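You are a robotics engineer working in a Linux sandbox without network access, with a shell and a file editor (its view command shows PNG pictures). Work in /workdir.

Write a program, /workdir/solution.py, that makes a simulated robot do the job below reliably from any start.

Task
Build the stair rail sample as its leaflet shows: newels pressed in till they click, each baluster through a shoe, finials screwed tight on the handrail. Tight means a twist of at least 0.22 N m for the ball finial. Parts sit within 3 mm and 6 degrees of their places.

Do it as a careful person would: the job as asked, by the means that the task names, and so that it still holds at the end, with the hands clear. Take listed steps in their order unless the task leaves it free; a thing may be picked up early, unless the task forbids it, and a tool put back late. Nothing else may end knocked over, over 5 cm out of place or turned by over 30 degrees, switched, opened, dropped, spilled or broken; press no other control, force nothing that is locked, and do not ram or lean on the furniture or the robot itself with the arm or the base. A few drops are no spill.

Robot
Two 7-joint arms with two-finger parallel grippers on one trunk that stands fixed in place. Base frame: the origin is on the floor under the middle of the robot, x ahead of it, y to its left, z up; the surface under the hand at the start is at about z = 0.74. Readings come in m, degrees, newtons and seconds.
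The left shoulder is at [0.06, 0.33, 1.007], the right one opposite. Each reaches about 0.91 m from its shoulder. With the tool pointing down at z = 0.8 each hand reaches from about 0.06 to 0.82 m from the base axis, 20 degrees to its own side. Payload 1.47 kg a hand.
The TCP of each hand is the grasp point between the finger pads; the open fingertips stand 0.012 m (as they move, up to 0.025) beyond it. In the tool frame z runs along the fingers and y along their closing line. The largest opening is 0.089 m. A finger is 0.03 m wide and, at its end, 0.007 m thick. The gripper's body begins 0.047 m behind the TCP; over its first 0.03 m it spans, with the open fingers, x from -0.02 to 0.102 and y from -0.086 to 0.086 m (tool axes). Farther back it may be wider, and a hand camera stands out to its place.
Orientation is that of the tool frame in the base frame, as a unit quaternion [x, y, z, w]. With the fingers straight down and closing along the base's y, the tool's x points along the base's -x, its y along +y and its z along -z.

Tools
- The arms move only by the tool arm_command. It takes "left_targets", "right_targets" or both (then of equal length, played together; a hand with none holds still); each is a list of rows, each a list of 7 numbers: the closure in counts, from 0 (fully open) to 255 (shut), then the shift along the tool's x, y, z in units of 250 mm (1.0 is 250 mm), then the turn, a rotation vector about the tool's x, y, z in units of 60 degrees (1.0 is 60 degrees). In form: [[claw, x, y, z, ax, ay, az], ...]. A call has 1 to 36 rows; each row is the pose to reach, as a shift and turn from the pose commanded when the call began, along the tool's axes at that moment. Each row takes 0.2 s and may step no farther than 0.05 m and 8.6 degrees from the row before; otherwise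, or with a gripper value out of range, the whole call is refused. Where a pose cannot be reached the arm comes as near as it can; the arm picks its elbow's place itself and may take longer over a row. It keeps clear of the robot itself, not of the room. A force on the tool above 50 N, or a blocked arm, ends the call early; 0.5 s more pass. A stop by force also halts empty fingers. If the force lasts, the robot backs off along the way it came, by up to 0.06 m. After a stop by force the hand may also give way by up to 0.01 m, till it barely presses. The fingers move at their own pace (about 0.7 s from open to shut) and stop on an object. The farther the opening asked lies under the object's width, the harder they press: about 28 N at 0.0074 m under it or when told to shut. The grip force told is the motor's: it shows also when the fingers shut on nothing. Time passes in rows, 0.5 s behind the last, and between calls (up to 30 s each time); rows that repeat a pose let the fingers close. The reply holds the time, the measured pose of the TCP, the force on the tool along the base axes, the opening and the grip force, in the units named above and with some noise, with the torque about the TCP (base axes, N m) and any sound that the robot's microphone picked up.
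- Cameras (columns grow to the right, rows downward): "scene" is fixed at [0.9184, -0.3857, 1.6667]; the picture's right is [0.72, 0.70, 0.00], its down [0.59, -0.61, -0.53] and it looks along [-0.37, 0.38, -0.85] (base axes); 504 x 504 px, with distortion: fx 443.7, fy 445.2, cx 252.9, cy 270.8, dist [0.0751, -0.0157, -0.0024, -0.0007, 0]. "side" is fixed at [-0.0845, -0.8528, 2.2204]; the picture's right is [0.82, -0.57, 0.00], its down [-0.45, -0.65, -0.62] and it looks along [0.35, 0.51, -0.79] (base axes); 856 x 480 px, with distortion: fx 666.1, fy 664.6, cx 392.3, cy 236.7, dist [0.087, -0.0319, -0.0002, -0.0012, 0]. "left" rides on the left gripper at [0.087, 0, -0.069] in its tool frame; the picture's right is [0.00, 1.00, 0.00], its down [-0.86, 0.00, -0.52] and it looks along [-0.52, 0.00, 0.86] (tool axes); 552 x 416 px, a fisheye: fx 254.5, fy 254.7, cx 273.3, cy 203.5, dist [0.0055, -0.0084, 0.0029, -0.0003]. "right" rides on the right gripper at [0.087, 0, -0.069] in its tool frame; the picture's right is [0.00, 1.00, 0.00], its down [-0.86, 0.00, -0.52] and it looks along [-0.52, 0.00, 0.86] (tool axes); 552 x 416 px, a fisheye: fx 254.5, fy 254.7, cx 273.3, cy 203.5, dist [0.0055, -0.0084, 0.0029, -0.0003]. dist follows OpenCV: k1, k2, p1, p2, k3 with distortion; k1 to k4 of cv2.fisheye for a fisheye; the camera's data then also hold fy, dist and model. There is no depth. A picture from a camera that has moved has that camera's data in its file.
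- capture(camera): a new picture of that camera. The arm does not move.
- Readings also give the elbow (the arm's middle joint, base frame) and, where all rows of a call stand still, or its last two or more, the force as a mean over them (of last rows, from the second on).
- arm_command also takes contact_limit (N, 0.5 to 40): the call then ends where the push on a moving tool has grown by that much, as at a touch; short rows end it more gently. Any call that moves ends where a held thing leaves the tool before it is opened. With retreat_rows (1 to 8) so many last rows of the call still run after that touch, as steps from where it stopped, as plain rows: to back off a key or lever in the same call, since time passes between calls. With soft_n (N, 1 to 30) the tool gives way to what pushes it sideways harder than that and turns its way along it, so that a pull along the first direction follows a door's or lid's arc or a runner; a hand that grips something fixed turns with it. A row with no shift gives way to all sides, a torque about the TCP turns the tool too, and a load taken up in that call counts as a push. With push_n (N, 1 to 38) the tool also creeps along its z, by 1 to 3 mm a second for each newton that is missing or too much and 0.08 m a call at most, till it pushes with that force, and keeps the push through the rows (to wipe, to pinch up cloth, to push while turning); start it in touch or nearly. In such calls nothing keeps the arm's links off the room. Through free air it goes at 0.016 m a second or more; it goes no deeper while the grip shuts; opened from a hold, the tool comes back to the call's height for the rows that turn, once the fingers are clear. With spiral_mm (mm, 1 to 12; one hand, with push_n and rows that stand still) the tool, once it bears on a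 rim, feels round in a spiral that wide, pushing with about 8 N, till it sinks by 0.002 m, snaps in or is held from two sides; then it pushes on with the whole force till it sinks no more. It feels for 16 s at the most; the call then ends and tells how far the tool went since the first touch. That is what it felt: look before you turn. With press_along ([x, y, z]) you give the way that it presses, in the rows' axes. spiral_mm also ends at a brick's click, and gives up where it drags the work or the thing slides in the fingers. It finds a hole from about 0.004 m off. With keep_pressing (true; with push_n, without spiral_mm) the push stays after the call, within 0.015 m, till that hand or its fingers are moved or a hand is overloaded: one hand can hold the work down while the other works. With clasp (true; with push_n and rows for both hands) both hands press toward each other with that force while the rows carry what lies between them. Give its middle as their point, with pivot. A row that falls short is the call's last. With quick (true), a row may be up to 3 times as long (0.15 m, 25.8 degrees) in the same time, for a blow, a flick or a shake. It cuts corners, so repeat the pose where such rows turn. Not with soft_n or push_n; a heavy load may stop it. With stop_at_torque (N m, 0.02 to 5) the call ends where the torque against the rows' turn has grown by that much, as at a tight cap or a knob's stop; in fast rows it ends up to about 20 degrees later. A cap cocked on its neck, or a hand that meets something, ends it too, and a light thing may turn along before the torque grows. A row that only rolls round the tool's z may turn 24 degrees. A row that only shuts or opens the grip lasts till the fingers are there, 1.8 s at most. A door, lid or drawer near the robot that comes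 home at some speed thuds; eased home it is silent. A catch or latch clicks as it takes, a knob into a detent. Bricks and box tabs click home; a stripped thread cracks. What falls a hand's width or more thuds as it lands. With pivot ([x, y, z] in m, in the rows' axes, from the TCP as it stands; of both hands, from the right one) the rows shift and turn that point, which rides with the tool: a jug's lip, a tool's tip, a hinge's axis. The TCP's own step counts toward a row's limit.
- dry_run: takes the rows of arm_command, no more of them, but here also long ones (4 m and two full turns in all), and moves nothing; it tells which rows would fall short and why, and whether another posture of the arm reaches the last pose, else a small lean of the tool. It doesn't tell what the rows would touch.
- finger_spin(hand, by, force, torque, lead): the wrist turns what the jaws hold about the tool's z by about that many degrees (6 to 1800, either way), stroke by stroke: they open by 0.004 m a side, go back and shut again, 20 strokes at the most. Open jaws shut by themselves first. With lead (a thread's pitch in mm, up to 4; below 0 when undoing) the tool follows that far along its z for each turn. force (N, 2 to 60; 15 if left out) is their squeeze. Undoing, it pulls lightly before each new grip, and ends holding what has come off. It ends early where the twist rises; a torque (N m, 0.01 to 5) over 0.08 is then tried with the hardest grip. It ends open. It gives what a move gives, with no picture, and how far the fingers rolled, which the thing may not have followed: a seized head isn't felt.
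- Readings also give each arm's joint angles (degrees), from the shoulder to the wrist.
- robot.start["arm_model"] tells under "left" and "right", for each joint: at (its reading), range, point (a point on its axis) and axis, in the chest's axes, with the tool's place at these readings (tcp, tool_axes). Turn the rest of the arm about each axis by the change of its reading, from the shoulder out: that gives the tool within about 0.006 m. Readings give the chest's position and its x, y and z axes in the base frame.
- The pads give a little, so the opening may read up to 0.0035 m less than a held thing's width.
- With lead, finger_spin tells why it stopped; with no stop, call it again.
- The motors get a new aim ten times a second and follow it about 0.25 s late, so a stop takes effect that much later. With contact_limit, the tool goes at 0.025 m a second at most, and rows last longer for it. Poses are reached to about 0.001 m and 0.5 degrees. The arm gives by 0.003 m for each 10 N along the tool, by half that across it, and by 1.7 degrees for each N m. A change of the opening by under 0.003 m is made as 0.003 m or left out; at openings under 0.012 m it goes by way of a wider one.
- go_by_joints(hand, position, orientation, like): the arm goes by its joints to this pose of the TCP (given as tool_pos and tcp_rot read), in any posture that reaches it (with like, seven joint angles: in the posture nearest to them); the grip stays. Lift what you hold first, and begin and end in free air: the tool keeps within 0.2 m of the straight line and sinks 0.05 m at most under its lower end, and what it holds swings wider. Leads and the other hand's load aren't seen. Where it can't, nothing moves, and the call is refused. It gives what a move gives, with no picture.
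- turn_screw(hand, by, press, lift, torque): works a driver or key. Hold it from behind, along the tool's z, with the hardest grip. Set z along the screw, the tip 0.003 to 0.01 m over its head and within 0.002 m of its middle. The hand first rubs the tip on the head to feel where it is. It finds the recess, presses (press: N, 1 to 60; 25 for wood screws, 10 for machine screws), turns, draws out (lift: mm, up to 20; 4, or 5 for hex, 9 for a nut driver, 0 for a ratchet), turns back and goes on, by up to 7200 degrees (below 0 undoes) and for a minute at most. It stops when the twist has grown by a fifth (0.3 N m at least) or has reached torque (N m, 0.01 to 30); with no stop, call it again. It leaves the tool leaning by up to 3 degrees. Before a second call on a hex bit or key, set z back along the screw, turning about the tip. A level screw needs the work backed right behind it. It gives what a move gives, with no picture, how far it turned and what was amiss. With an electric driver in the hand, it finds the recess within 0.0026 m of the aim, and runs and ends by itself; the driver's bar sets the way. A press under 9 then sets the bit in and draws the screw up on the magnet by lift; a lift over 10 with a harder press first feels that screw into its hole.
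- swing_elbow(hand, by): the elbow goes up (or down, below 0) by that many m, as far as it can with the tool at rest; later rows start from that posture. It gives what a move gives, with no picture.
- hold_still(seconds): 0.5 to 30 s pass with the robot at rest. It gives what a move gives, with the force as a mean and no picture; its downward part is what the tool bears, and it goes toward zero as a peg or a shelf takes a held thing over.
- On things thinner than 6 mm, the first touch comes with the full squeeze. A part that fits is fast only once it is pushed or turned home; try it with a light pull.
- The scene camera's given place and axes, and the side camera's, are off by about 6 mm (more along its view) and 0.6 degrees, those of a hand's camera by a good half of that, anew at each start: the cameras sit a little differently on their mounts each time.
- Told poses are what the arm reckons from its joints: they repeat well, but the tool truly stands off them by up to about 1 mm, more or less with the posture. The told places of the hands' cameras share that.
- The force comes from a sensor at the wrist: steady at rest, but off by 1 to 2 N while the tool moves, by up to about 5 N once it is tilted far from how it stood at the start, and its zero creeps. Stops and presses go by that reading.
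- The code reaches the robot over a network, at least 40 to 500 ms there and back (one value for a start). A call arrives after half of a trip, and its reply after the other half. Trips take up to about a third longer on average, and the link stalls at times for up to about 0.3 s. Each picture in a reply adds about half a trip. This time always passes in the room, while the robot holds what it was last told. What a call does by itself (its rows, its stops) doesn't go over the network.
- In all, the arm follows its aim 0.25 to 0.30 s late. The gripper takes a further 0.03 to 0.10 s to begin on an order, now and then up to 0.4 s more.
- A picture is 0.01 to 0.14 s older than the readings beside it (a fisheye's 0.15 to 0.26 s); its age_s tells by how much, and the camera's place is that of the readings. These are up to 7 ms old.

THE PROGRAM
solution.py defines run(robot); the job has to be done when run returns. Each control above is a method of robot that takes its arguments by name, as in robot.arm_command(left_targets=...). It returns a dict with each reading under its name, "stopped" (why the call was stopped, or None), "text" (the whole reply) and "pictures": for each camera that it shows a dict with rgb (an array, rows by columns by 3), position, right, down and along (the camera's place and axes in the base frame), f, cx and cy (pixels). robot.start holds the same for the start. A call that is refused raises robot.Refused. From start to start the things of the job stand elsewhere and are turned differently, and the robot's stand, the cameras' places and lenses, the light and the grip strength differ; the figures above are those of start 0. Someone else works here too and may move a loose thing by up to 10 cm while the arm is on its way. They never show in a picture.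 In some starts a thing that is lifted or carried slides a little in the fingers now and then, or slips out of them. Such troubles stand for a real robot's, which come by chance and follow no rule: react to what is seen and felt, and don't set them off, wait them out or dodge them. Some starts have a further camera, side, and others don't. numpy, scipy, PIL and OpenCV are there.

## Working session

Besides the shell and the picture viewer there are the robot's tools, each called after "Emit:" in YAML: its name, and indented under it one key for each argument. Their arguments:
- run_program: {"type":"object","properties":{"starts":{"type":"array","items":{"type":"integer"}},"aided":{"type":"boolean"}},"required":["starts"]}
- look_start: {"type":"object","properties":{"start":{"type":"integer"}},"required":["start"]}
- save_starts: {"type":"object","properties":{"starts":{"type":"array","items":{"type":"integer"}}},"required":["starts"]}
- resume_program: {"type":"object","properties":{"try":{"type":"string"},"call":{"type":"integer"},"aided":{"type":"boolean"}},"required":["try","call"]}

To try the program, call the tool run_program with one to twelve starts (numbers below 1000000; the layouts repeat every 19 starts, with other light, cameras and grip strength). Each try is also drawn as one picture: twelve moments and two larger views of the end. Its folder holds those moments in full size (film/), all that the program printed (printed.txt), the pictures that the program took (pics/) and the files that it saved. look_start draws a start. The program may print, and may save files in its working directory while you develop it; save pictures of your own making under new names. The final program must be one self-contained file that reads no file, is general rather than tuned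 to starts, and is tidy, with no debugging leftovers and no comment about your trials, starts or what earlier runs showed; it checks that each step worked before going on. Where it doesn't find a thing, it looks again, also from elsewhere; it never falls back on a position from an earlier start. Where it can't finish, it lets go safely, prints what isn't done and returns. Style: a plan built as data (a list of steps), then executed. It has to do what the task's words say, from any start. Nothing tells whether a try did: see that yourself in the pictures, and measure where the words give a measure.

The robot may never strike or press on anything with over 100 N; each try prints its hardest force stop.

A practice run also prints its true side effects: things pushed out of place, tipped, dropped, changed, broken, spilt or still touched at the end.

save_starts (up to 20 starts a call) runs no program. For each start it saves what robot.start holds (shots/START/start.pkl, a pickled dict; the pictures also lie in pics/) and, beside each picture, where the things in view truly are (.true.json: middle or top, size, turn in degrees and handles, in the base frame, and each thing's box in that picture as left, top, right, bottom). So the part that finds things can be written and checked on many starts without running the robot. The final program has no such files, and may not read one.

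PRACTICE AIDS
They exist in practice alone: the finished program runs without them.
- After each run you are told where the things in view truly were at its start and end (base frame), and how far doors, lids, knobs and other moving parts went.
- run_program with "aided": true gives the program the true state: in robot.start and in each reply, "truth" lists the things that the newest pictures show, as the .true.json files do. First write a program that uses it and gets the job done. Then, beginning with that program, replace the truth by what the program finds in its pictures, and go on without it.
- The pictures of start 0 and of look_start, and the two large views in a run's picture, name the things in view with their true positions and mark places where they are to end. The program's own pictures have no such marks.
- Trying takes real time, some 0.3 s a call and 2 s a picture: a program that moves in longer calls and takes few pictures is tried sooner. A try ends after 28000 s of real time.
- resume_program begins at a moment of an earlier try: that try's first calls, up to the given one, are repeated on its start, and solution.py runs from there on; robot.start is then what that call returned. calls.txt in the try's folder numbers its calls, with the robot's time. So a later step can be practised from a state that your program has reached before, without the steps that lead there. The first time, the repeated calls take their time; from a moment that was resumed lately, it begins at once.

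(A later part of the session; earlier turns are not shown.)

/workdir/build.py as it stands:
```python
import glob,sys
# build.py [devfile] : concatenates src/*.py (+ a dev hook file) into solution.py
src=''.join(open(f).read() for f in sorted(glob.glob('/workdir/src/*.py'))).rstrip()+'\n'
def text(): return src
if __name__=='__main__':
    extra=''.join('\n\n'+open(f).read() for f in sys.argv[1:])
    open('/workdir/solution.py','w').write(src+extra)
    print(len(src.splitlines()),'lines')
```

```bash
cd /workdir; cat src/60_hand.py src/65_layout.py
```

```text
# ---------------------------------------------------------------- moving the hands

class Trouble(Exception):
    """Something did not go as planned; a fresh look and another try may mend it."""
    part, retries = None, 5


class Stuck(Trouble):
    """Trouble that another try would not mend."""
    retries = 0


class Lost(Trouble):
    """A part is not where it was believed to be."""

    def __init__(self, part, how="is not where it was"):
        super().__init__(f"the {part.name} {how}")
        self.part = part


WIDEST = 0.0889
CAMERA = shift(0.08665, 0, -0.0693) @ turn("z", 90) @ turn("x", -31.13)


class Hand(Arm):
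    """An arm at work: sends its moves, keeps its readings and takes its pictures.

    tool is the measured pose and aim the commanded one, both as its camera reckons them. way_out lists
    the poses through which the hand can leave a tight place.
    """

    def __init__(self, robot, name):
        super().__init__(name, robot.start)
        self.robot, self.side = robot, 1 if name == "left" else -1
        self.mount, self.colour, self.offset = np.eye(4), None, np.zeros(3)
        self.claw, self.way_out = 0, []
        self.held, self.grip, self.origin, self.pinched = None, None, None, 0.0
        self.note(robot.start)

    def note(self, reply, way=None):
        """Takes in a reply; way is the (start, end) of the commanded move, where the aim is known to follow it."""
        def reading(key):
            return reply[f"{self.name}_{key}"]
        self.tool = frame(Rotation.from_quat(reading("tcp_rot")).as_matrix(), reading("tool_pos") + self.offset)
        self.joints, self.opening = np.radians(reading("joint angles")), reading("grip_width")
        self.force, self.torque = np.array(reading("force")), np.array(reading("wrist_torque"))
        self.stopped, self.text = reply.get("stopped"), reply.get("text", "")
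        if way is None:
            self.aim = self.tool
        else:
            self.aim = min(line(*way, 0.0002), key=lambda pose: distance(pose, self.tool)) if self.stopped else way[1]
        if self.held:
            part, self.held.pose = self.held, self.tool @ self.grip
            if self.opening < self.origin.width / 2 or "left the tool" in str(self.stopped):
                self.held, part.pose = None, self.origin.pose
                raise Lost(part, "slipped out of the fingers")

    def hold(self, part, origin):
        """Notes that the part is in the fingers, and the visit at which it was taken."""
        self.held, self.grip, self.origin = part, inverse(self.tool) @ part.pose, origin
        self.pinched = min(self.opening, origin.width)

    @property
    def has_slid(self):
        """Whether the fingers have closed on a thinner piece of what they hold."""
        return self.opening < self.pinched - 0.002

    def play(self, poses, **options):
        """Runs through the poses, a row each, and tells whether it came to the end."""
        for first in range(0, len(poses), 36):
            some = np.array(poses[first:first + 36])
            steps = inverse(self.aim) @ some
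            rows = np.c_[np.full(len(steps), self.claw), steps[:, :3, 3] / 0.25,
                         Rotation.from_matrix(steps[:, :3, :3]).as_rotvec(degrees=True) / 60]
            reply = self.robot.arm_command(**{self.name + "_targets": rows.tolist()}, **options)
            self.note(reply, (self.aim, some[-1]))
            if self.stopped:
                return False
        return True

    def move(self, pose, step=0.015, **options):
        return self.play(line(self.aim, pose, step), **options)

    def open_to(self, opening):
        claw = int(np.clip(round(255 * (1 - opening / WIDEST)), 0, 255))
        if claw != self.claw:
            self.claw = claw
            self.play([self.aim])

    def wait(self, seconds=0.5):
        self.note(self.robot.hold_still(seconds=seconds), (self.aim, self.aim))

    def back_out(self):
        while self.way_out:
            self.move(self.way_out.pop(0), 0.01)

    def go(self, tool, joints, halvings=5):
        """One leg in joint space, halved where it bows far out or the robot refuses it; a short one goes in rows."""
        way = np.linspace(self.joints, joints, 11)
        tools = self.chain.forward(way)[0]
        places = tools[:, :3, 3]
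        bowed = np.linalg.norm(places - np.linspace(*places[[0, -1]], 11), axis=1).max() > 0.16 \
            or places[:, 2].min() < places[[0, -1], 2].min() - 0.035
        if bowed or not self._go_by_joints(tool, joints):
            if halvings:
                self.go(tools[5], way[5], halvings - 1)
                self.go(tool, joints, halvings - 1)
            else:
                self.move(tool)
        if self.stopped or distance(self.tool, tool) > 0.008:
            self.aim = self.tool
            raise Trouble(f"the {self.name} hand did not get through: {self.stopped}")

    def _go_by_joints(self, tool, joints):
        try:
            reply = self.robot.go_by_joints(
                hand=self.name, position=(tool[:3, 3] - self.offset).tolist(),
                orientation=Rotation.from_matrix(tool[:3, :3]).as_quat().tolist(), like=np.degrees(joints).tolist())
        except self.robot.Refused:
            return False
        self.note(reply, None if reply["stopped"] else (tool, tool))
        return True

    @property
    def load(self):
        """The boxes of what the hand holds, in its own frame, or None."""
        return self.held and placed(self.grip, self.held.shape.boxes)

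    def travel(self, stop, room):
        tries = (self.route(self.joints, stop.joints, self.opening, room, self.load, margin)
                 for margin in (0.02, 0.02, 0.015, 0.01))
        corners = next((corners for corners in tries if corners is not None), None)
        if corners is None:
            raise Trouble(f"no clear way for the {self.name} hand")
        for joints in corners[1:-1]:
            self.go(self.chain.forward(joints)[0][0], joints)
        self.go(*stop)

    def look(self):
        self.wait()
        picture = self.robot.capture(camera=self.name)["pictures"][self.name]
        seen = told_pose(picture) @ inverse(CAMERA)
        change = seen[:3, 3] - self.tool[:3, 3]
        self.offset, self.aim, self.tool = self.offset + change, shift(*change) @ self.aim, seen
        if self.held:
            self.held.pose = self.tool @ self.grip
        return View(picture, self.tool, self.opening, self.mount, self.colour)

# ---------------------------------------------------------------- choosing moves

# Where a part belongs on the base (mm). It goes onto the hosts within span of it; looks are spots (x, z) of the
# base that have to be seen beforehand, as the laden hand's camera misses them.
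Place = namedtuple("Place", "name x z host span looks", defaults=("nothing", 0, ()))
RAIL = [Place("shoe rail", 0, 32)]
SHOES = [Place("shoe", x, 48, "shoe rail", 102) for x in BALUSTER_HOLES]
BALUSTERS = [Place(kind + " baluster", x, 8, "shoe rail", 102)
             for kind, x in zip(("twisted", "knuckle", "knuckle", "twisted"), BALUSTER_HOLES)]
NEWELS = [Place(kind + " newel", x, 10, looks=((x, 32),)) for kind, x in zip(("white", "oak"), NEWEL_HOLES)]
SKIRTS = [Place(kind + " skirt", x, 32, "newel") for kind, x in zip(("white", "oak"), NEWEL_HOLES)]
TOP = [Place("handrail", 0, 190, "newel", 170, tuple((x, 200) for x in NEWEL_HOLES))]
FINIALS = [Place("finial", x, 230, "handrail", 170) for x in NEWEL_HOLES]
PLACES = RAIL + SHOES + BALUSTERS + NEWELS + SKIRTS + TOP + FINIALS

# How the fingertips may stand on a part to draw it along, the most upright first, and their way down onto it.
DRAG_STANCES = np.array([tool_pose((0, 0, 0), yaw, tilt) @ turn("x", roll) @ shift(x=-0.012 * np.sign(tilt))
                         for lean in (0, 18, -18, 36, -36) for tilt, roll in sorted({(0, lean), (lean, 0)})
                         for yaw in range(0, 360, 15)])
DIP = shift(z=-0.028)


class Layout:
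    """The things on the table, and the moves by which a part gets to its place.

    slack is by how much the fingers may come closer to other things than they like, in taking a part.
    stopovers are the poses by way of which a part was meant to go on.
    """

    def __init__(self, hands):
        self.hands, self.parts, self.ground, self.rng = hands, [], None, np.random.default_rng(0)
        self.slack, self.stopovers = 0.0, defaultdict(list)

    @property
    def base(self):
        return self.named("base")[0]

    def named(self, name):
        return [part for part in self.parts if part.name == name]

    def without(self, *parts):
        return [part for part in self.parts if part not in parts]

    def built_at(self, place):
        return next((part for part in self.parts if part.place is place and part.seat is not None), None)

    def bare_shoes(self):
        """The shoes on the rail that no baluster holds yet."""
        return [self.built_at(shoe) for shoe, baluster in zip(SHOES, BALUSTERS)
                if self.built_at(shoe) and not self.built_at(baluster)]

    def loose_for(self, place, parts):
        """The loose parts that may go to the place, those that were laid ready for it first."""
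        fitting = [part for part in parts if part.name == place.name and part.seat is None]
        return [part for part in fitting if part.place is place] or [part for part in fitting if not part.place] \
            or fitting

    def seat_of(self, place):
        return self.base.pose @ shift(place.x * MM, 0, place.z * MM)

    def set_pose(self, part, pose):
        """Notes where a part is; what is built on it moves along."""
        part.pose = pose
        if part.seat is not None:
            part.seat = inverse(self.base.pose) @ pose
        for other in self.parts if part.shape is BASE else []:
            if other.seat is not None:
                other.pose = pose @ other.seat

    def mark_ground(self):
        """Notes the stretch of the table on which things may be put down."""
        corners = [carry(part.pose, part.shape.corners)[:, :2] for part in self.without(*self.named("leaflet"))]
        self.ground = cv2.convexHull(np.concatenate(corners).astype(np.float32))

    def sites(self, part, place):
        """The part's present site and its seat, among the things as they will stand when its turn comes."""
        others = self.without(part)
        for earlier in PLACES[:PLACES.index(place)]:
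            for used in [] if self.built_at(earlier) else self.loose_for(earlier, others)[:1]:
                others[others.index(used)] = Part("", used.shape, self.seat_of(earlier))
        seat = shift(z=HANDLING[part.shape].slide) @ self.seat_of(place)
        return Site(part, part.pose, others, slack=self.slack), Site(part, seat, others, is_seat=True)

    def next_move(self, place):
        """A move that brings a part to the place, else one that paves the way, else None; and whether it is direct."""
        for self.slack in (0.0, 0.002):
            direct = self.direct_move(place)
            move = direct or self.detour(place)
            if move:
                break
        return move, bool(direct)

    def direct_move(self, place):
        best = None
        for part in self.loose_for(place, self.parts):
            best = best_move(self.hands, *self.sites(part, place), best.cost if best else np.inf) or best
        return best

    def detour(self, place):
        """A move to somewhere on the table: of a part for the place, else of one that stands in its way."""
        options = self.loose_for(place, self.parts)
        for part in options:
            move = self.relay(part, self.sites(part, place)[1])
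            if move:
                return move
        for blocker in filter(None, map(self.blocker_of, options)):
            own = next(place for place in PLACES if place.name == blocker.name and not self.built_at(place))
            move = self.relay(blocker, self.sites(blocker, own)[1])
            if move:
                return move
        return None

    def open_site(self, part, others):
        """The part's present site if any hand gets at it among the others, else None."""
        sites = (Site(part, part.pose, others, askew=askew, slack=self.slack) for askew in HANDLING[part.shape].askew)
        return next((site for site in sites if site.is_open(self.hands)), None)

    def loose_beside(self, part):
        """The other parts that are not yet built in, the nearest first."""
        return sorted((other for other in self.without(part) if other.seat is None and other.shape in HANDLING),
                      key=lambda other: np.linalg.norm(other.middle[:2] - part.middle[:2]))

    def is_hemmed_in(self, part):
        """Whether the things that stay where they are keep the hands from the part."""
        return not self.open_site(part, self.without(part, *self.loose_beside(part)))

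    def blocker_of(self, part):
        """A loose part that keeps the hands from this one, or None."""
        loose = self.loose_beside(part)
        for count in range(len(loose) + 1):
            if self.open_site(part, self.without(part, *loose[:count])):
                return loose[count - 1] if count else None
        return None

    def resting_places(self, part):
        """Poses on free ground in which the part would lie still, with their gaps: planned ones, then chance ones."""
        is_upset = part.pose[2, 2] < 0.7
        rests = [rest for kind in RESTS[part.shape] for rest in kind if rest.steady and (rest.heights or is_upset)]
        room = joined(placed(other.pose, other.shape.boxes) for other in self.without(part))
        by_chance = (rests[k].at(*self.rng.uniform(*AREA.T), self.rng.uniform(0, 360))
                     for k in self.rng.integers(len(rests), size=8000))
        for pose in itertools.chain(self.stopovers[part], by_chance):
            corners = carry(pose, part.shape.corners[::3])
            if all(cv2.pointPolygonTest(self.ground, corner[:2], True) > 0.015 for corner in corners):
                gap = gaps(*placed(pose, part.shape.boxes), room, 0.1).min()
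                if gap > 0.025:
                    yield pose, gap

    def relay(self, part, there, spare=1):
        """The first of two moves that bring the part to there; with a spare move, at need the first of three."""
        here = self.open_site(part, self.without(part))
        best, below, halfway = None, np.inf, []
        for count, (pose, gap) in enumerate(itertools.islice(self.resting_places(part), 150 if here else 0)):
            cramped = 2 * np.exp(-gap / 0.025)
            second = best_move(self.hands, Site(part, pose, there.others), there, below - cramped - 1)
            if second:
                between = Site(part, pose, here.others)
                halfway.append((round(abs(pose[2, 2] - part.pose[2, 2]), 1), second.cost + cramped, count, between))
                first = best_move(self.hands, here, between, below - cramped - second.cost)
                if first:
                    best, below = first, first.cost + second.cost + cramped
            if best and count > 30:
                break
        if not best and spare and halfway:
            between = min(halfway)[-1]
            self.stopovers[part].append(between.pose)
            return self.relay(part, between, spare - 1)
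        return best

    def roomy_steps(self, part):
        """Short steps along the table that take the part away from the things beside it, the best first."""
        room = joined(placed(other.pose, other.shape.boxes) for other in self.without(part))

        def room_after(step):
            return sum(gaps(*placed(shift(*step[:3, 3] * share) @ part.pose, part.shape.boxes), room).min()
                       for share in (0.3, 1))
        yaws = np.arange(0, 360, 24) + self.rng.uniform(0, 24)
        return sorted((shift(*carry(turn("z", yaw), (0.03, 0, 0))) for yaw in yaws), key=room_after, reverse=True)[:5]

    def ways_to_drag(self, part):
        """(step, tool poses over the part from which a dip and the step are clear, opening) for a low part."""
        top, room = carry(part.pose, part.shape.corners)[:, 2].max(), room_of(self.without(part))
        spot, opening = (carry(part.pose, BALL), 0.014) if part.shape is FINIAL else (part.middle, 0)
        over = shift(*spot[:2], top + 0.02) @ DRAG_STANCES @ shift(z=-finger_tip(opening))
        for step in self.roomy_steps(part) if top < TABLE + 0.07 else []:
            is_clear = np.min([hand_gaps(way @ over, opening, room) for way in (DIP, step @ DIP)], (0, 1)) > 0.002
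            is_astride = np.abs(over[:, :3, 1] @ unit(step[:3, 3])) > 0.7
            tools = over[is_clear & (is_astride | (not opening))]
            if len(tools):
                yield step, tools, opening
```

```bash
cd /workdir; cat src/70_work.py
```

```text
# ---------------------------------------------------------------- the work

SURVEY = [(0.60, 0.36, 20), (0.66, 0.28, 90), (0.45, 0.30, 90), (0.58, 0.10, 180),
          (0.62, 0.42, 180), (0.66, 0.35, 270), (0.55, 0.12, 270), (0.45, 0.42, 270)]
# Steps across and along the fingers' closing line at which a part that catches is tried again.
PECKS = sorted(itertools.product(range(-4, 5), range(-2, 3)), key=lambda peck: peck[0] ** 2 + 2.5 * peck[1] ** 2)[1:31]
PECKS += [(way * steps, 0) for steps in range(5, 10) for way in (1, -1)]
# With a smaller share of its edges borne out in a close view, a thing counts as gone.
LEAST_SHARE = defaultdict(lambda: 0.18, {BASE: 0.35, SHOE_RAIL: 0.45, HANDRAIL: 0.45, SHOE: 0.25,
                                         TWISTED: 0.1, KNUCKLE: 0.1})


def level_axes(tool):
    """Axes across the fingers' closing line, along it and upward."""
    across = unit(np.cross(tool[:3, 1], UP))
    return np.c_[across, np.cross(UP, across), UP]


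class Workshop(Layout):
    """The two hands at work on the things on the table."""

    def __init__(self, robot):
        super().__init__([Hand(robot, name) for name in HANDS])
        self.mishaps = (Trouble, robot.Refused)

    def other(self, hand):
        return self.hands[hand is self.hands[0]]

    # ------------------------------------------------------------ getting about

    def room_for(self, hand):
        return room_of(self.without(hand.held), self.other(hand).boxes())

    def stop_at(self, hand, tools, margin=0.012):
        """The first of the tool poses that is within reach and clear of things, with a posture for it, or None."""
        room = self.room_for(hand)
        for tool, joints, strain in zip(tools, *hand.chain.postures(np.array(tools))):
            if np.isfinite(strain) and hand.clearance(joints[None], hand.opening, room) > margin:
                return Stop(tool, joints)
        return None

    def travel(self, hand, stop):
        hand.travel(stop, self.room_for(hand))

    def park(self, hand):
        tool = tool_pose((0.30, 0.5 * hand.side, 1.1), 180)
        if distance(hand.tool, tool) > 0.02:
            self.travel(hand, Stop(tool, hand.chain.postures(tool[None])[0][0]))

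    # ------------------------------------------------------------ looking

    def look_round(self, hand):
        """Views of the hand's half of the table, from other spots each time; the first ones calibrate its camera."""
        self.park(self.other(hand))
        views = []
        for x, y, yaw in SURVEY:
            aside = self.rng.uniform(-1, 1, 3) * (0.03, 0.05, 20) * (hand.colour is not None)
            x, y, yaw = np.array([x, y * hand.side, yaw * hand.side]) + aside
            tools = [tool_pose((x - back, y, z), yaw) for z in (1.04, 1.09) for back in (0, 0.04)]
            stop = self.stop_at(hand, tools, 0.02)
            if stop:
                self.travel(hand, stop)
                hand.open_to(WIDEST)
                views.append(hand.look())
        if hand.colour is None:
            hand.colour = np.median([view.table_colour() for view in views], 0)
            for view in views:
                view.balance(hand.colour)
            hand.mount = calibrate(views)
        return views

    def look_at(self, hand, spots, yaw):
        """A view from above of each spot that the hand can get over; yaw is the turn of the tool it likes best."""
        stances = list(itertools.product((0.07, 0.12, 0.19, 0.26), (0, 25, -25), (0, 180, 90, 270)))
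        views = []
        for spot in spots:
            stop = self.stop_at(hand, [tool_pose(spot, yaw + spin, tilt) @ shift(z=-height)
                                       for height, tilt, spin in stances])
            if stop:
                self.travel(hand, stop)
                views.append(hand.look())
        return views

    def look_aside(self, hand):
        """A view from a little beside where the hand is, or None; there a baluster's foot stands out from its shoe."""
        start = hand.aim
        for aside in (start @ shift(y=0.034), start @ shift(y=-0.034)):
            path = hand.chain.follow(hand.joints, line(start, aside))
            if path is not None and hand.clearance(path, hand.opening, self.room_for(hand), hand.load) > 0.008:
                hand.move(aside)
                view = hand.look()
                hand.move(start)
                return view
        return None

    def look_everywhere(self):
        return [view for hand in self.hands for view in self.look_round(hand)]

    def search_for(self, lost=None):
        """Looks round, and seeks anew the lost part and whatever else is not clearly where it was."""
        views, doubtful = self.look_everywhere(), []
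        for share, base in Search(views).candidates("base", BASE, [])[:1] if lost and lost.shape is BASE else []:
            if share > CONVINCING:
                lost.faint = distance(base.pose, lost.pose) < 0.004
                self.set_pose(lost, base.pose)
        for shoe in self.bare_shoes():
            pose, share, edges = self.refit(shoe, clearest(views, shoe.middle, 6), on_table(4, 8))
            has_moved = distance(pose, shoe.pose) > 0.0055 or angle_between(pose, shoe.pose) > 8
            if edges > 60 and (share < 0.25 or has_moved):
                shoe.pose, shoe.seat = pose, None
        for part in self.without(*self.named("base")):
            if part.seat is None or part is lost:
                pose, share, edges = self.refit(part, clearest(views, part.middle, 6), on_table(1.5, 1), search=False)
                if edges > 60 and (share < 0.5 or part is lost):
                    doubtful.append((share + 0.15, part))
                elif part.seat is None:
                    part.pose = pose
        self.parts = self.without(*(part for _, part in doubtful))
        find_kit(views, self.parts, True, doubtful)
        for rail in self.loose_for(TOP[0], self.parts):
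            rail.pose = right_side_up(rail.pose, views)

    def refit(self, part, views, free, pivot=None, search=True, sunk=0.0):
        """The part's pose as the views show it, the share of its edges that they bear out, and how many they show."""
        others = self.without(part)
        pose = fit(part.shape, shift(z=-sunk) @ part.pose, views, free, others, pivot, search)
        return pose, *support(part.shape, pose, views, others)

    def locate(self, part, views, free, search=True, check=True):
        """Corrects the pose of a part as far as the views show it; with check, it has to be there."""
        pose, share, edges = self.refit(part, views, free, search=search)
        if edges < 25:
            return
        if share >= LEAST_SHARE[part.shape] or not check:
            self.set_pose(part, pose)
        elif not part.faint:
            part.faint = True
            raise Lost(part)

    def measure_grip(self, hand, view):
        """Notices whether the held part has slid in the fingers.

        Of two readings, unslid and slid, one is believed; returns the step that makes up for the other one.
        """
        part, is_bar = hand.held, hand.held.shape in (TWISTED, KNUCKLE)
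        view = is_bar and self.look_aside(hand) or view
        part.pose, axes, pivot = view.tool @ hand.grip, view.tool[:3, :3], carry(view.tool, (0, 0, 0.01))
        close, share, _ = self.refit(part, [view], freedom((0.7, 0.3, 0.7), (0, 0.5, 0), axes), pivot, search=False)
        hangs_by_pin = is_bar and hand.has_slid
        free = freedom((4, 0.3, 4), (3, 3, 0) if hangs_by_pin else (0, 5, 0), axes)
        slid = [self.refit(part, [view], free, pivot, sunk=sunk) for sunk in ((0.025,) if hangs_by_pin else (0, 0.012))]
        far, better, _ = max(slid, key=lambda reading: reading[1] - 3 * distance(reading[0], close))
        close = part.pose if is_bar else close
        believed, other = (far, close) if better > share + 0.1 else (close, far)
        hand.grip = inverse(view.tool) @ believed
        part.pose = hand.tool @ hand.grip
        return (believed - other)[:2, 3]

    def measure_seat(self, place, seat, views):
        """Where the part has to go: the seat, shifted as the parts that receive it stand off theirs."""
        self.locate(self.base, views, on_table(2.5, 0.7))
        pose = self.base.pose @ seat
        hosts = [part for part in self.parts if part.seat is not None and part.name.endswith(place.host)
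                 and abs(part.place.x - place.x) <= place.span]
        for host in hosts:
            self.locate(host, views, on_table(1, np.degrees(MM / max(host.shape.boxes[1][0, 0], 0.03))), check=False)
        if hosts:
            nominal = np.array([self.seat_of(host.place)[:2, 3] for host in hosts])
            found = np.array([host.pose[:3, 3] for host in hosts])
            along = found[-1] - found[0] if len(hosts) > 1 else hosts[0].pose[:3, 0]
            yaw = (np.degrees(np.arctan2(*(along @ pose[:3, :3])[1::-1])) + 45) % 90 - 45
            pose = shift(*found.mean(0)[:2]) @ turn("z", yaw) @ shift(*-nominal.mean(0)) @ pose
        return pose

    def inspect(self, part, views):
        """Makes sure that a part that was just built in is there, and that a shoe, which nothing guides, sits true."""
        seat = part.pose
        self.locate(part, views, on_table(2.5, 5) if part.shape is SHOE else on_table(1, 1))
        if part.shape is not SHOE:
            self.set_pose(part, seat)
        elif distance(part.pose, seat) > 0.0025 or angle_between(part.pose, seat) > 4:
            part.seat = None
            raise Trouble("the shoe stands off its hole")

    # ------------------------------------------------------------ taking and leaving

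    def take(self, hand, part, visit):
        grasp = inverse(visit.pose) @ visit.tool
        hand.tried.append(visit.tool)
        hand.open_to(visit.opening)
        ends = [carry(part.pose, part.shape.middle + (x * MM, 0, 0)) for x in HANDLING[part.shape].ends]
        views = self.look_at(hand, ends, yaw_of(visit.tool))
        self.travel(hand, visit.outside)
        self.locate(part, views + [hand.look()], on_table(2.5, 2.5, 0.6, part.leaning))
        tool, unladen = part.pose @ grasp, hand.torque
        hand.way_out = [tool @ inverse(visit.tool) @ visit.outside.tool]
        hand.move(hand.way_out[0])
        if not hand.move(tool, 0.004, contact_limit=8):
            raise Lost(part)
        try:
            self.pinch(hand, part, visit)
        except Lost:
            hand.open_to(visit.opening)
            raise
        part.seat, part.leaning = None, False
        hand.hold(part, visit._replace(pose=part.pose))
        hand.way_out = [visit.raised.tool @ inverse(visit.tool) @ tool]
        hand.back_out()
        if hand.has_slid:
            hand.move(tool, 0.004, contact_limit=4)
            self.let_go(hand, visit)
            raise Lost(part, "slid in the fingers")
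        if part.shape is HANDRAIL and np.linalg.norm(hand.torque - unladen) > 0.16:
            raise Lost(part, "is not held at its middle")

    def pinch(self, hand, part, visit):
        """Shuts the fingers on the part, and sees that they have it and where it has come to lie."""
        hand.open_to(0)
        if not -0.004 < hand.opening - visit.width < (0.015 if visit.askew else 0.002):
            raise Lost(part)
        part.pose = part.pose @ turn("z", visit.askew)
        view, across = hand.look(), 5 if visit.askew else 0.7
        free = freedom((across, 1.5, 0.5 + part.leaning), (0, 2 * part.leaning, 2 * bool(visit.askew)),
                       level_axes(hand.tool))
        self.locate(part, [view], free, search=bool(visit.askew), check=not visit.askew)
        if part.shape is SHOE_RAIL and self.is_shifted(part, view):
            raise Lost(part)

    def is_shifted(self, rail, view):
        """Whether a rail whose ends are out of sight fits the view better with its holes shifted lengthwise."""
        others, free = self.without(rail), freedom((5, 0, 0), (0, 0, 0), rail.pose[:3, :3])
        poses = [fit(rail.shape, rail.pose @ shift(x * MM), [view], free, others) for x in range(-96, 97, 12)]
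        shifted = [pose for pose in poses if distance(pose, rail.pose) > 0.005]
        return max(support(rail.shape, pose, [view], others)[0] for pose in shifted) \
            > support(rail.shape, rail.pose, [view], others)[0] + 0.04

    def lower(self, hand, pose, hint):
        """Lowers the held part to the pose and tells whether it got there.

        Where the part catches, it feels for the way on: first by the hint, then in small steps all round.
        """
        handling, goal = HANDLING[hand.held.shape], pose @ inverse(hand.grip)
        hand.way_out = [shift(z=hand.aim[2, 3] - goal[2, 3]) @ goal]
        hand.move(hand.way_out[0], 0.005)
        pecks = handling.play * np.array(PECKS) @ level_axes(goal)[:2, :2].T
        spot, least = np.zeros(2), np.inf
        while True:
            hand.move(shift(*spot, -0.004) @ goal, 0.002, contact_limit=handling.touch)
            left = hand.tool[2, 3] - goal[2, 3]
            if left < least - 0.003:
                first = hint if np.isinf(least) else np.zeros(2)
                least, spots = left, [first] * int(np.linalg.norm(first - spot) > 0.0008) + list(spot + pecks)
            if left < handling.home or not spots:
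                return left < handling.home
            spot = spots.pop(0)
            hand.play([shift(z=0.0025) @ hand.aim, shift(*spot, left + 0.0025) @ goal])

    def let_go(self, hand, visit):
        hand.held, hand.way_out = None, [hand.aim @ inverse(visit.tool) @ visit.outside.tool]
        hand.open_to(visit.opening)
        hand.back_out()

    def put_down(self, hand, visit):
        part = hand.held
        self.travel(hand, visit.raised)
        self.lower(hand, visit.pose, self.measure_grip(hand, hand.look()))
        self.let_go(hand, visit)
        part.pose = righted(part.shape, visit.pose)

    def drag(self, part):
        """Draws a low part a little way into the open, the fingertips on its top, in its bore or astride its ball."""
        for step, tools, opening in self.ways_to_drag(part):
            for hand in sorted(self.hands, key=lambda hand: -hand.side * part.middle[1]):
                self.park(self.other(hand))
                hand.open_to(opening)
                stop = self.stop_at(hand, tools, 0.008)
                if stop:
                    self.travel(hand, stop)
                    hand.way_out = [step @ stop.tool]
                    if hand.move(DIP @ hand.aim, 0.003, contact_limit=4):
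                        hand.move(step @ hand.aim, 0.003, contact_limit=18)
                    else:
                        hand.move(step @ hand.aim, 0.003, push_n=16, press_along=(-hand.aim[2, :3]).tolist())
                    hand.aim = hand.tool
                    hand.back_out()
                    return

    def centre(self, hand, rest):
        """Gives way to the stud's sideways push on the held finial, which would flick it off as the fingers open."""
        for _ in range(4):
            hand.move(shift(*(hand.force - rest)[:2] / 3000, 0.001) @ hand.aim)
            hand.move(shift(z=-0.005) @ hand.aim, 0.001, contact_limit=4)
            if np.linalg.norm((hand.force - rest)[:2]) < 1:
                return

    def screw(self, hand, rest):
        """Spins the finial in the hand down its stud and tells whether it is tight; one that binds early is undone."""
        self.centre(hand, rest)
        turned = 0
        for _ in range(8):
            reply = hand.robot.finger_spin(hand=hand.name, by=1800, torque=0.3, lead=1.25)
            hand.note(reply)
            turned += reply["fingers rolled"]
            if "torque" in str(hand.stopped):
                if turned > 1440:
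                    return True
                hand.note(hand.robot.finger_spin(hand=hand.name, by=-turned - 180, lead=-1.25))
                turned = 0
        return False

    # ------------------------------------------------------------ the steps

    def survey(self, _):
        find_kit(self.look_everywhere(), self.parts)
        if len(self.parts) < KIT_SIZE:
            self.search_for()
        if not self.named("base"):
            raise Trouble("the base is not to be seen")
        self.mark_ground()

    def lay_ready(self, place, is_due=False):
        """Rearranges things till a part can be brought straight to the place; returns that move, or None."""
        for _ in range(8):
            move, is_direct = self.next_move(place)
            if is_direct:
                move.part.place = place
                return move
            if not move:
                break
            self.park(self.other(move.arm))
            self.take(move.arm, move.part, move.take)
            self.put_down(move.arm, move.leave)
        for part in self.loose_for(place, self.parts)[:1]:
            if is_due or self.is_hemmed_in(part):
                self.drag(part)
                raise Lost(part, "cannot be brought to its place as it lay")
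        return None

    def build_in(self, place):
        if self.built_at(place):
            return
        move = self.lay_ready(place, is_due=True)
        if not move:
            raise Trouble(f"no {place.name} is to be seen")
        part, hand, slide = move.part, move.arm, HANDLING[move.part.shape].slide
        seat = shift(z=-slide) @ inverse(self.base.pose) @ move.leave.pose
        self.park(self.other(hand))
        before = self.look_at(hand, [carry(self.base.pose, (x * MM, 0, z * MM)) for x, z in place.looks],
                              yaw_of(move.leave.tool))
        pose = self.measure_seat(place, seat, before) if before else None
        self.take(hand, part, move.take)
        self.travel(hand, move.leave.raised)
        view, rest = hand.look(), hand.force
        hint = self.measure_grip(hand, view)
        pose = pose if before else self.measure_seat(place, seat, [view])
        if not self.lower(hand, shift(z=slide) @ pose, hint):
            raise Lost(part, "does not go in")
        is_fast = part.shape is not FINIAL or self.screw(hand, rest)
        strayed = np.linalg.norm((hand.tool - move.leave.tool)[:2, 3])
        self.let_go(hand, move.leave)
        part.seat, part.pose = inverse(self.base.pose) @ pose, pose
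        if not is_fast:
            raise Stuck("the finial does not get tight")
        self.inspect(part, [hand.look()])
        if strayed > 0.008:
            raise Lost(part, "may have missed its place")

    def press(self, place):
        """Presses a newel, with the fingertips on both sides of its stud, harder and harder till it clicks."""
        newel = self.built_at(place)
        tools = newel.pose @ np.array([tool_pose((0, 0, 0.27), yaw) for yaw in range(0, 360, 45)])
        strain, hand, above = min(((strain, hand, Stop(tool, joints)) for hand in self.hands
                                   for tool, joints, strain in zip(tools, *hand.chain.postures(tools))),
                                  key=lambda item: item[0] + distance(item[1].tool, item[2].tool))
        if np.isinf(strain):
            raise Stuck(f"the {newel.name} is out of reach")
        self.park(self.other(hand))
        hand.open_to(0.014)
        self.travel(hand, above)
        self.locate(newel, [hand.look()], on_table(1, 1), check=False)
        hand.way_out = [shift(*newel.pose[:3, 3] + (0, 0, 0.27) - above.tool[:3, 3]) @ above.tool]
        on_top = shift(z=finger_tip(0.014) - 0.09) @ hand.way_out[0]
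        hand.move(hand.way_out[0])
        rest = hand.force
        if not hand.move(shift(z=0.008) @ on_top, 0.004, contact_limit=6):
            raise Trouble(f"the fingers do not get past the stud of the {newel.name}")
        hand.move(shift(z=-0.003) @ on_top, 0.002, contact_limit=5)
        for _ in range(10):
            push = hand.force - rest
            if "snap" in hand.text or push[2] > 46:
                break
            hand.move(shift(*push[:2] / 4000, -np.clip((48 - push[2]) / 3000, 0.002, 0.008)) @ hand.aim, 0.001)
        clicked = "snap" in hand.text
        hand.back_out()
        if not clicked:
            raise Trouble(f"the {newel.name} did not click")

    # ------------------------------------------------------------ the plan

    def clear_hands(self):
        """Gets the hands out of tight places; what they hold goes back to where it came from."""
        for hand in self.hands:
            hand.back_out()
            if hand.held:
                self.put_down(hand, hand.origin)
            elif hand.clearance(hand.joints[None], hand.opening, self.room_for(hand)) < 0.004:
                hand.move(shift(z=0.04) @ hand.aim @ shift(z=-0.02), 0.005, contact_limit=6)

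    def work_through(self, plan):
        """Carries out the steps in their order and returns those that are not done."""
        done, failures, trouble = [], Counter(), None
        while len(done) < len(plan):
            step = next(step for step in plan if step not in done)
            try:
                if trouble:
                    self.clear_hands()
                    self.search_for(getattr(trouble, "part", None))
                    done = [step for step in done
                            if step.action in ("survey", "lay_ready") or self.built_at(step.place)]
                    trouble = None
                else:
                    getattr(self, step.action)(step.place)
                    done.append(step)
            except self.mishaps as new:
                print(f"Trouble at {step}: {new}")
                trouble = new
                failures[step] += 1
                if failures[step] > getattr(new, "retries", 2):
                    break
        return [step for step in plan if step not in done]

    def set_down_here(self, hand):
        """Lowers what the hand holds straight down till it bears on something, and lets go of it there."""
        drop = carry(hand.held.pose, hand.held.shape.corners)[:, 2].min() - TABLE
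        hand.way_out = [hand.aim]
        hand.move(shift(z=-drop) @ hand.aim, 0.004, contact_limit=4)
        hand.held = None
        hand.open_to(hand.origin.opening)

    def stand_clear(self):
        """Empties and parks the hands; what cannot be taken back to where it came from is set down on the spot."""
        for attempt in range(4):
            try:
                for hand in self.hands:
                    if hand.held and attempt > 1:
                        self.set_down_here(hand)
                self.clear_hands()
                for hand in self.hands:
                    self.park(hand)
                return
            except self.mishaps as trouble:
                print(f"Trouble in clearing the hands: {trouble}")


class Step(namedtuple("Step", "action place")):
    def __str__(self):
        where = f" {self.place.name} at {self.place.x} mm" if self.place else ""
        return self.action.replace("_", " ") + where


# The leaflet's order. Before the balusters wall the table off, the later parts are laid ready.
PLAN = [Step("survey", None),
        *[Step("build_in", place) for place in RAIL + SHOES],
        *[Step("lay_ready", place) for place in FINIALS + TOP + SKIRTS + NEWELS],
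        *[Step("build_in", place) for place in BALUSTERS],
        *[Step(action, place) for place in NEWELS for action in ("build_in", "press")],
        *[Step("build_in", place) for place in SKIRTS + TOP + FINIALS]]


def run(robot):
    shop = Workshop(robot)
    try:
        undone = shop.work_through(PLAN)
    finally:
        shop.stand_clear()
    print("Not done: " + "; ".join(map(str, undone)) if undone else "The stair rail sample is built.")
```

```bash
cd /workdir; sed -i 's/shift(x=-0.012 \* np.sign(tilt))/shift(x=0.012 * np.sign(tilt))/' src/65_layout.py; python3 build.py; cat /tmp/t10.py; cat dev/t_drop.py; cat dev/drag_hook.py; cat dev/inject_hook.py
```

```text
2140 lines
import sys;sys.path.insert(0,'/workdir/dev')
from t_drop import *
from rv import rv,nums
v=rv(20,88,nums(20,88)[-1]);r,shop=fake_shop(12,v.parts)
for p,pl in zip([p for p in v.parts if p.name=='shoe rail'],RAIL): p.place=pl
for p in v.parts:
    if p.name=='shoe' and p.seat is not None: p.place=min(SHOES,key=lambda pl:distance(shop.seat_of(pl),p.pose))
sh=[p for p in v.parts if p.name=='shoe' and p.seat is None][0]
p0=sh.pose;shop.drag(sh);sh.pose=p0
print(np.round([(np.array(x)[:3,3]+0.012*np.sign(round(-x[2,0],3))*x[:3,0])[2] for x in DRAG_STANCES[::24]],4))
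t=time.time();shop.build_in(SHOES[3]);print(OUT,time.time()-t)
# offline: parts dropped at random along their way; can they be brought to their places?
import sys;sys.path.insert(0,'/workdir/dev')
from t_fallen import *
_ways=Workshop.ways_to_drag
def ways(s,part):
    for w in _ways(s,part): s.last_step=w[0];yield w
Workshop.ways_to_drag=ways
_drag=Workshop.drag
def drag(s,part):
    n=s.hands[0].robot.t;s.moved=False;_tr=s.travel
    def tr(h,stop):
        _tr(h,stop)
        if stop.tool[2,3]<0.9: s.moved=f'{h.name[0]}{np.degrees(lean_of(stop.tool)):.0f}'
    s.travel=tr
    try: _drag(s,part)
    finally: del s.travel
    OUT.append(f'drag:{s.moved}')
    if s.moved:
        new=shift(*s.last_step[:3,3]*0.75)@part.pose
        if not overlaps(part.shape,new,s.without(part),0.006): part.pose=new
Workshop.drag=drag
def dropped(seed,names):
    rng=np.random.default_rng(seed);s=int(rng.integers(19));name=names[seed%len(names)]
    P=found(s);r,shop=fake_shop(s,P);places=[pl for pl in PLACES if pl.name==name];place=places[rng.integers(len(places))]
    early=name=='finial' and rng.random()<0.5
    for pl in PLACES[:5 if early else PLACES.index(place)]:
        o=shop.loose_for(pl,P)[0];o.place=pl;o.pose=shop.seat_of(pl);o.seat=inverse(shop.base.pose)@o.pose
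    q=shop.loose_for(place,P)[0];P.remove(q)
    if not early and PLACES.index(place)>5:
        for o in [o for o in P if o.name=='finial' and o.seat is None]: P.remove(o)
    room=joined(placed(o.pose,o.shape.boxes) for o in P)
    rests=[x for k in RESTS[q.shape] for x in k if x.heights and (q.shape in (SHOE,WHITE_SKIRT,OAK_SKIRT) or abs(x.pose[2,2])<0.5 or q.shape in (HANDRAIL,SHOE_RAIL))]
    while True:
        u=rng.random()**2;xy=q.middle[:2]*(1-u)+shop.seat_of(place)[:2,3]*u+rng.normal(0,0.09 if name=='finial' else 0.05,2)
        pose=rests[rng.integers(len(rests))].at(*xy,rng.uniform(0,360))
        steps=[carry(turn('z',yaw),(d,0,0)) for d in np.arange(0,0.08,0.002) for yaw in rng.permutation(np.arange(0,360,30))]
        step=next((v for v in steps if gaps(*placed(shift(*v)@pose,q.shape.boxes),room).min()>0.0003),None)
        if step is None: continue
        pose=shift(*step)@pose;g=gaps(*placed(pose,q.shape.boxes),room).min()
        if 0.24<xy[0]<0.9 and abs(xy[1])<0.68 and (g<0.012 or rng.random()<0.15): break
    q.pose=pose;q.place=place;P.append(q)
    return s,r,shop,place,q,early
def trial(seed,names):
    s,r,shop,place,q,early=dropped(seed,names)
    tag=f"{seed}/{s} {q.name}{place.x}{'e' if early else ''} t{np.degrees(np.arccos(np.clip(q.pose[2,2],-1,1))):.0f} {(q.middle*1000).round().astype(int)-(0,0,740)}"
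    OUT.clear();t=time.time();res='FAIL'
    for k in range(6):
        try:
            if early and not shop.lay_ready(place): OUT.append('notready');break
            if not early: shop.build_in(place)
            res='ok';break
        except Trouble as e:
            if 'cannot be' not in str(e): OUT.append(f'[{e}]')
            try: shop.clear_hands()
            except Trouble as e: OUT.append(f'[[{e}]]');break
            if OUT[-2:]==['drag:False']*2 or OUT.count('drag:False')>1: break
    print(res,tag,*[o for o in OUT if not o.startswith('NO-')],f'{time.time()-t:.0f}s',flush=True)
if __name__=='__main__':
    for seed in range(int(sys.argv[1]),int(sys.argv[2])): trial(seed,sys.argv[3].split(','))
# dev only: draws one finial after the survey in some layouts
_BASES={0: [0.557, 0.087], 1: [0.551, 0.058], 2: [0.564, -0.032], 3: [0.503, 0.081], 4: [0.518, -0.021], 5: [0.464, -0.095], 6: [0.448, 0.057], 7: [0.516, -0.02], 8: [0.579, 0.03], 9: [0.504, 0.094], 10: [0.51, 0.005], 11: [0.436, 0.091], 12: [0.58, 0.142], 13: [0.577, 0.083], 14: [0.471, -0.027], 15: [0.465, -0.003], 16: [0.528, -0.033], 17: [0.476, 0.039], 18: [0.473, 0.07]}
_TODO=[]
_build0=Workshop.build_in
def _build1(s,place):
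    if _TODO:
        k=_TODO.pop();part=s.named('finial')[k];log('DRAG from',part.pose[:3,3]*1000,part.pose[:3,2],carry(part.pose,BALL)*1000)
        s.drag(part);raise Lost(part,'was drawn')
    if place is RAIL[0]: log('FINIALS',*[(carry(p.pose,BALL)*1000,p.pose[:3,2]) for p in s.named('finial')])
    _build0(s,place)
Workshop.build_in=_build1
_trace(Workshop,'drag');_trace(Workshop,'centre')
_run1=_run
def _run(robot):
    b=[t for t in robot.start['truth'] if 'base' in t['name']][0]['centre'][:2]
    k=min(_BASES,key=lambda k:np.linalg.norm(np.array(_BASES[k])-b))
    _TODO[:]=[k%2] if k in (17,0,2,3,5) else [];log('CASES',_TODO);_run1(robot)
# dev only: lets parts fall on purpose during a whole build, to try the recoveries
_BASES={0: [0.557, 0.087], 1: [0.551, 0.058], 2: [0.564, -0.032], 3: [0.503, 0.081], 4: [0.518, -0.021], 5: [0.464, -0.095], 6: [0.448, 0.057], 7: [0.516, -0.02], 8: [0.579, 0.03], 9: [0.504, 0.094], 10: [0.51, 0.005], 11: [0.436, 0.091], 12: [0.58, 0.142], 13: [0.577, 0.083], 14: [0.471, -0.027], 15: [0.465, -0.003], 16: [0.528, -0.033], 17: [0.476, 0.039], 18: [0.473, 0.07]}
# (name, which take of that name, raise mm, tilt, roll) or (name, 'crowd')
_CASES={12:[('shoe',1,20,80,0),('twisted baluster',0,40,0,50)],13:[('shoe rail','crowd'),('handrail',0,25,0,65)],14:[('shoe rail',0,25,0,65),('white skirt',0,120,60,0)],
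 15:[('handrail','crowd'),('shoe',2,150,40,0)],16:[('knuckle baluster',1,40,0,50),('oak newel',0,80,30,0)],17:[('shoe',0,100,70,0),('finial',3,100,0,0)],18:[('handrail',0,25,0,-65),('shoe',3,60,80,0)],
 0:[('twisted baluster',1,40,40,0),('white newel',0,100,0,30)],1:[('oak skirt','crowd'),('shoe',1,200,0,40)],2:[('finial',0,120,0,0),('knuckle baluster',0,100,0,0)],
 3:[('shoe','crowd'),('oak skirt',0,100,0,60)],4:[('shoe rail',0,150,0,-50),('finial',2,40,0,0)]}
_N=Counter();_TODO=[]
_take0=Workshop.take
def _take1(s,hand,part,visit):
    _take0(s,hand,part,visit);k=_N[part.name];_N[part.name]+=1
    for case in [c for c in _TODO if c[:2]==(part.name,k)]:
        _TODO.remove(case);_,_,up,tilt,roll=case;room=s.room_for(hand);best=None
        for share,extra,sign in itertools.product((1,0.8,0.5,0),(0,0.02,0.05),(1,-1)):
            a=shift(z=up*MM+extra)@hand.aim;b=a@turn('y',tilt*share*sign)@turn('x',roll*share*sign)
            poses=line(hand.aim,a)+line(a,b)+line(b,shift(z=0.03)@b);path=hand.chain.follow(hand.joints,poses)
            if path is not None and hand.clearance(path,hand.opening,room,hand.load)>0.003: best=a,b;break
        if not best: log('INJECT impossible',case);return
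        hand.move(best[0]);hand.move(best[1]);hand.held=None;hand.open_to(min(WIDEST,visit.width+0.025));hand.wait(1.5);hand.move(shift(z=0.03)@hand.aim)
        hand.robot.capture(camera='scene');log('INJECT',case,share,*[(t['centre'],t['tilt']) for t in _S['truth'] or [] if t['name'].split()[-1]==part.name.split()[-1]])
        raise Lost(part,'was let fall')
Workshop.take=_take1
_build0=Workshop.build_in
def _build1(s,place):
    if (place.name,'crowd') in _TODO:
        _TODO.remove((place.name,'crowd'));part=s.loose_for(place,s.parts)[0]
        fixed=[p for p in s.parts if p.shape in (BASE,RACK,STAND)];room=joined(placed(p.pose,p.shape.boxes) for p in fixed)
        steps=[carry(turn('z',yaw),(d,0,0)) for d in np.arange(0.005,0.16,0.002) for yaw in range(0,360,10)]
        step=next((v for v in steps if gaps(*placed(shift(*v)@part.pose,part.shape.boxes),room).min()<0.001),None)
        if step is not None:
            s.roomiest_step=lambda p:step*1.1;s.drag(part);del s.roomiest_step;log('INJECT crowd',part.name,step*1000);raise Lost(part,'was crowded')
    _build0(s,place)
Workshop.build_in=_build1
_trace(Workshop,'drag')
_run1=_run
def _run(robot):
    b=[t for t in robot.start['truth'] if 'base' in t['name']][0]['centre'][:2]
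    _TODO[:]=_CASES.get(min(_BASES,key=lambda k:np.linalg.norm(np.array(_BASES[k])-b)),[]);log('CASES',_TODO);_run1(robot)
```

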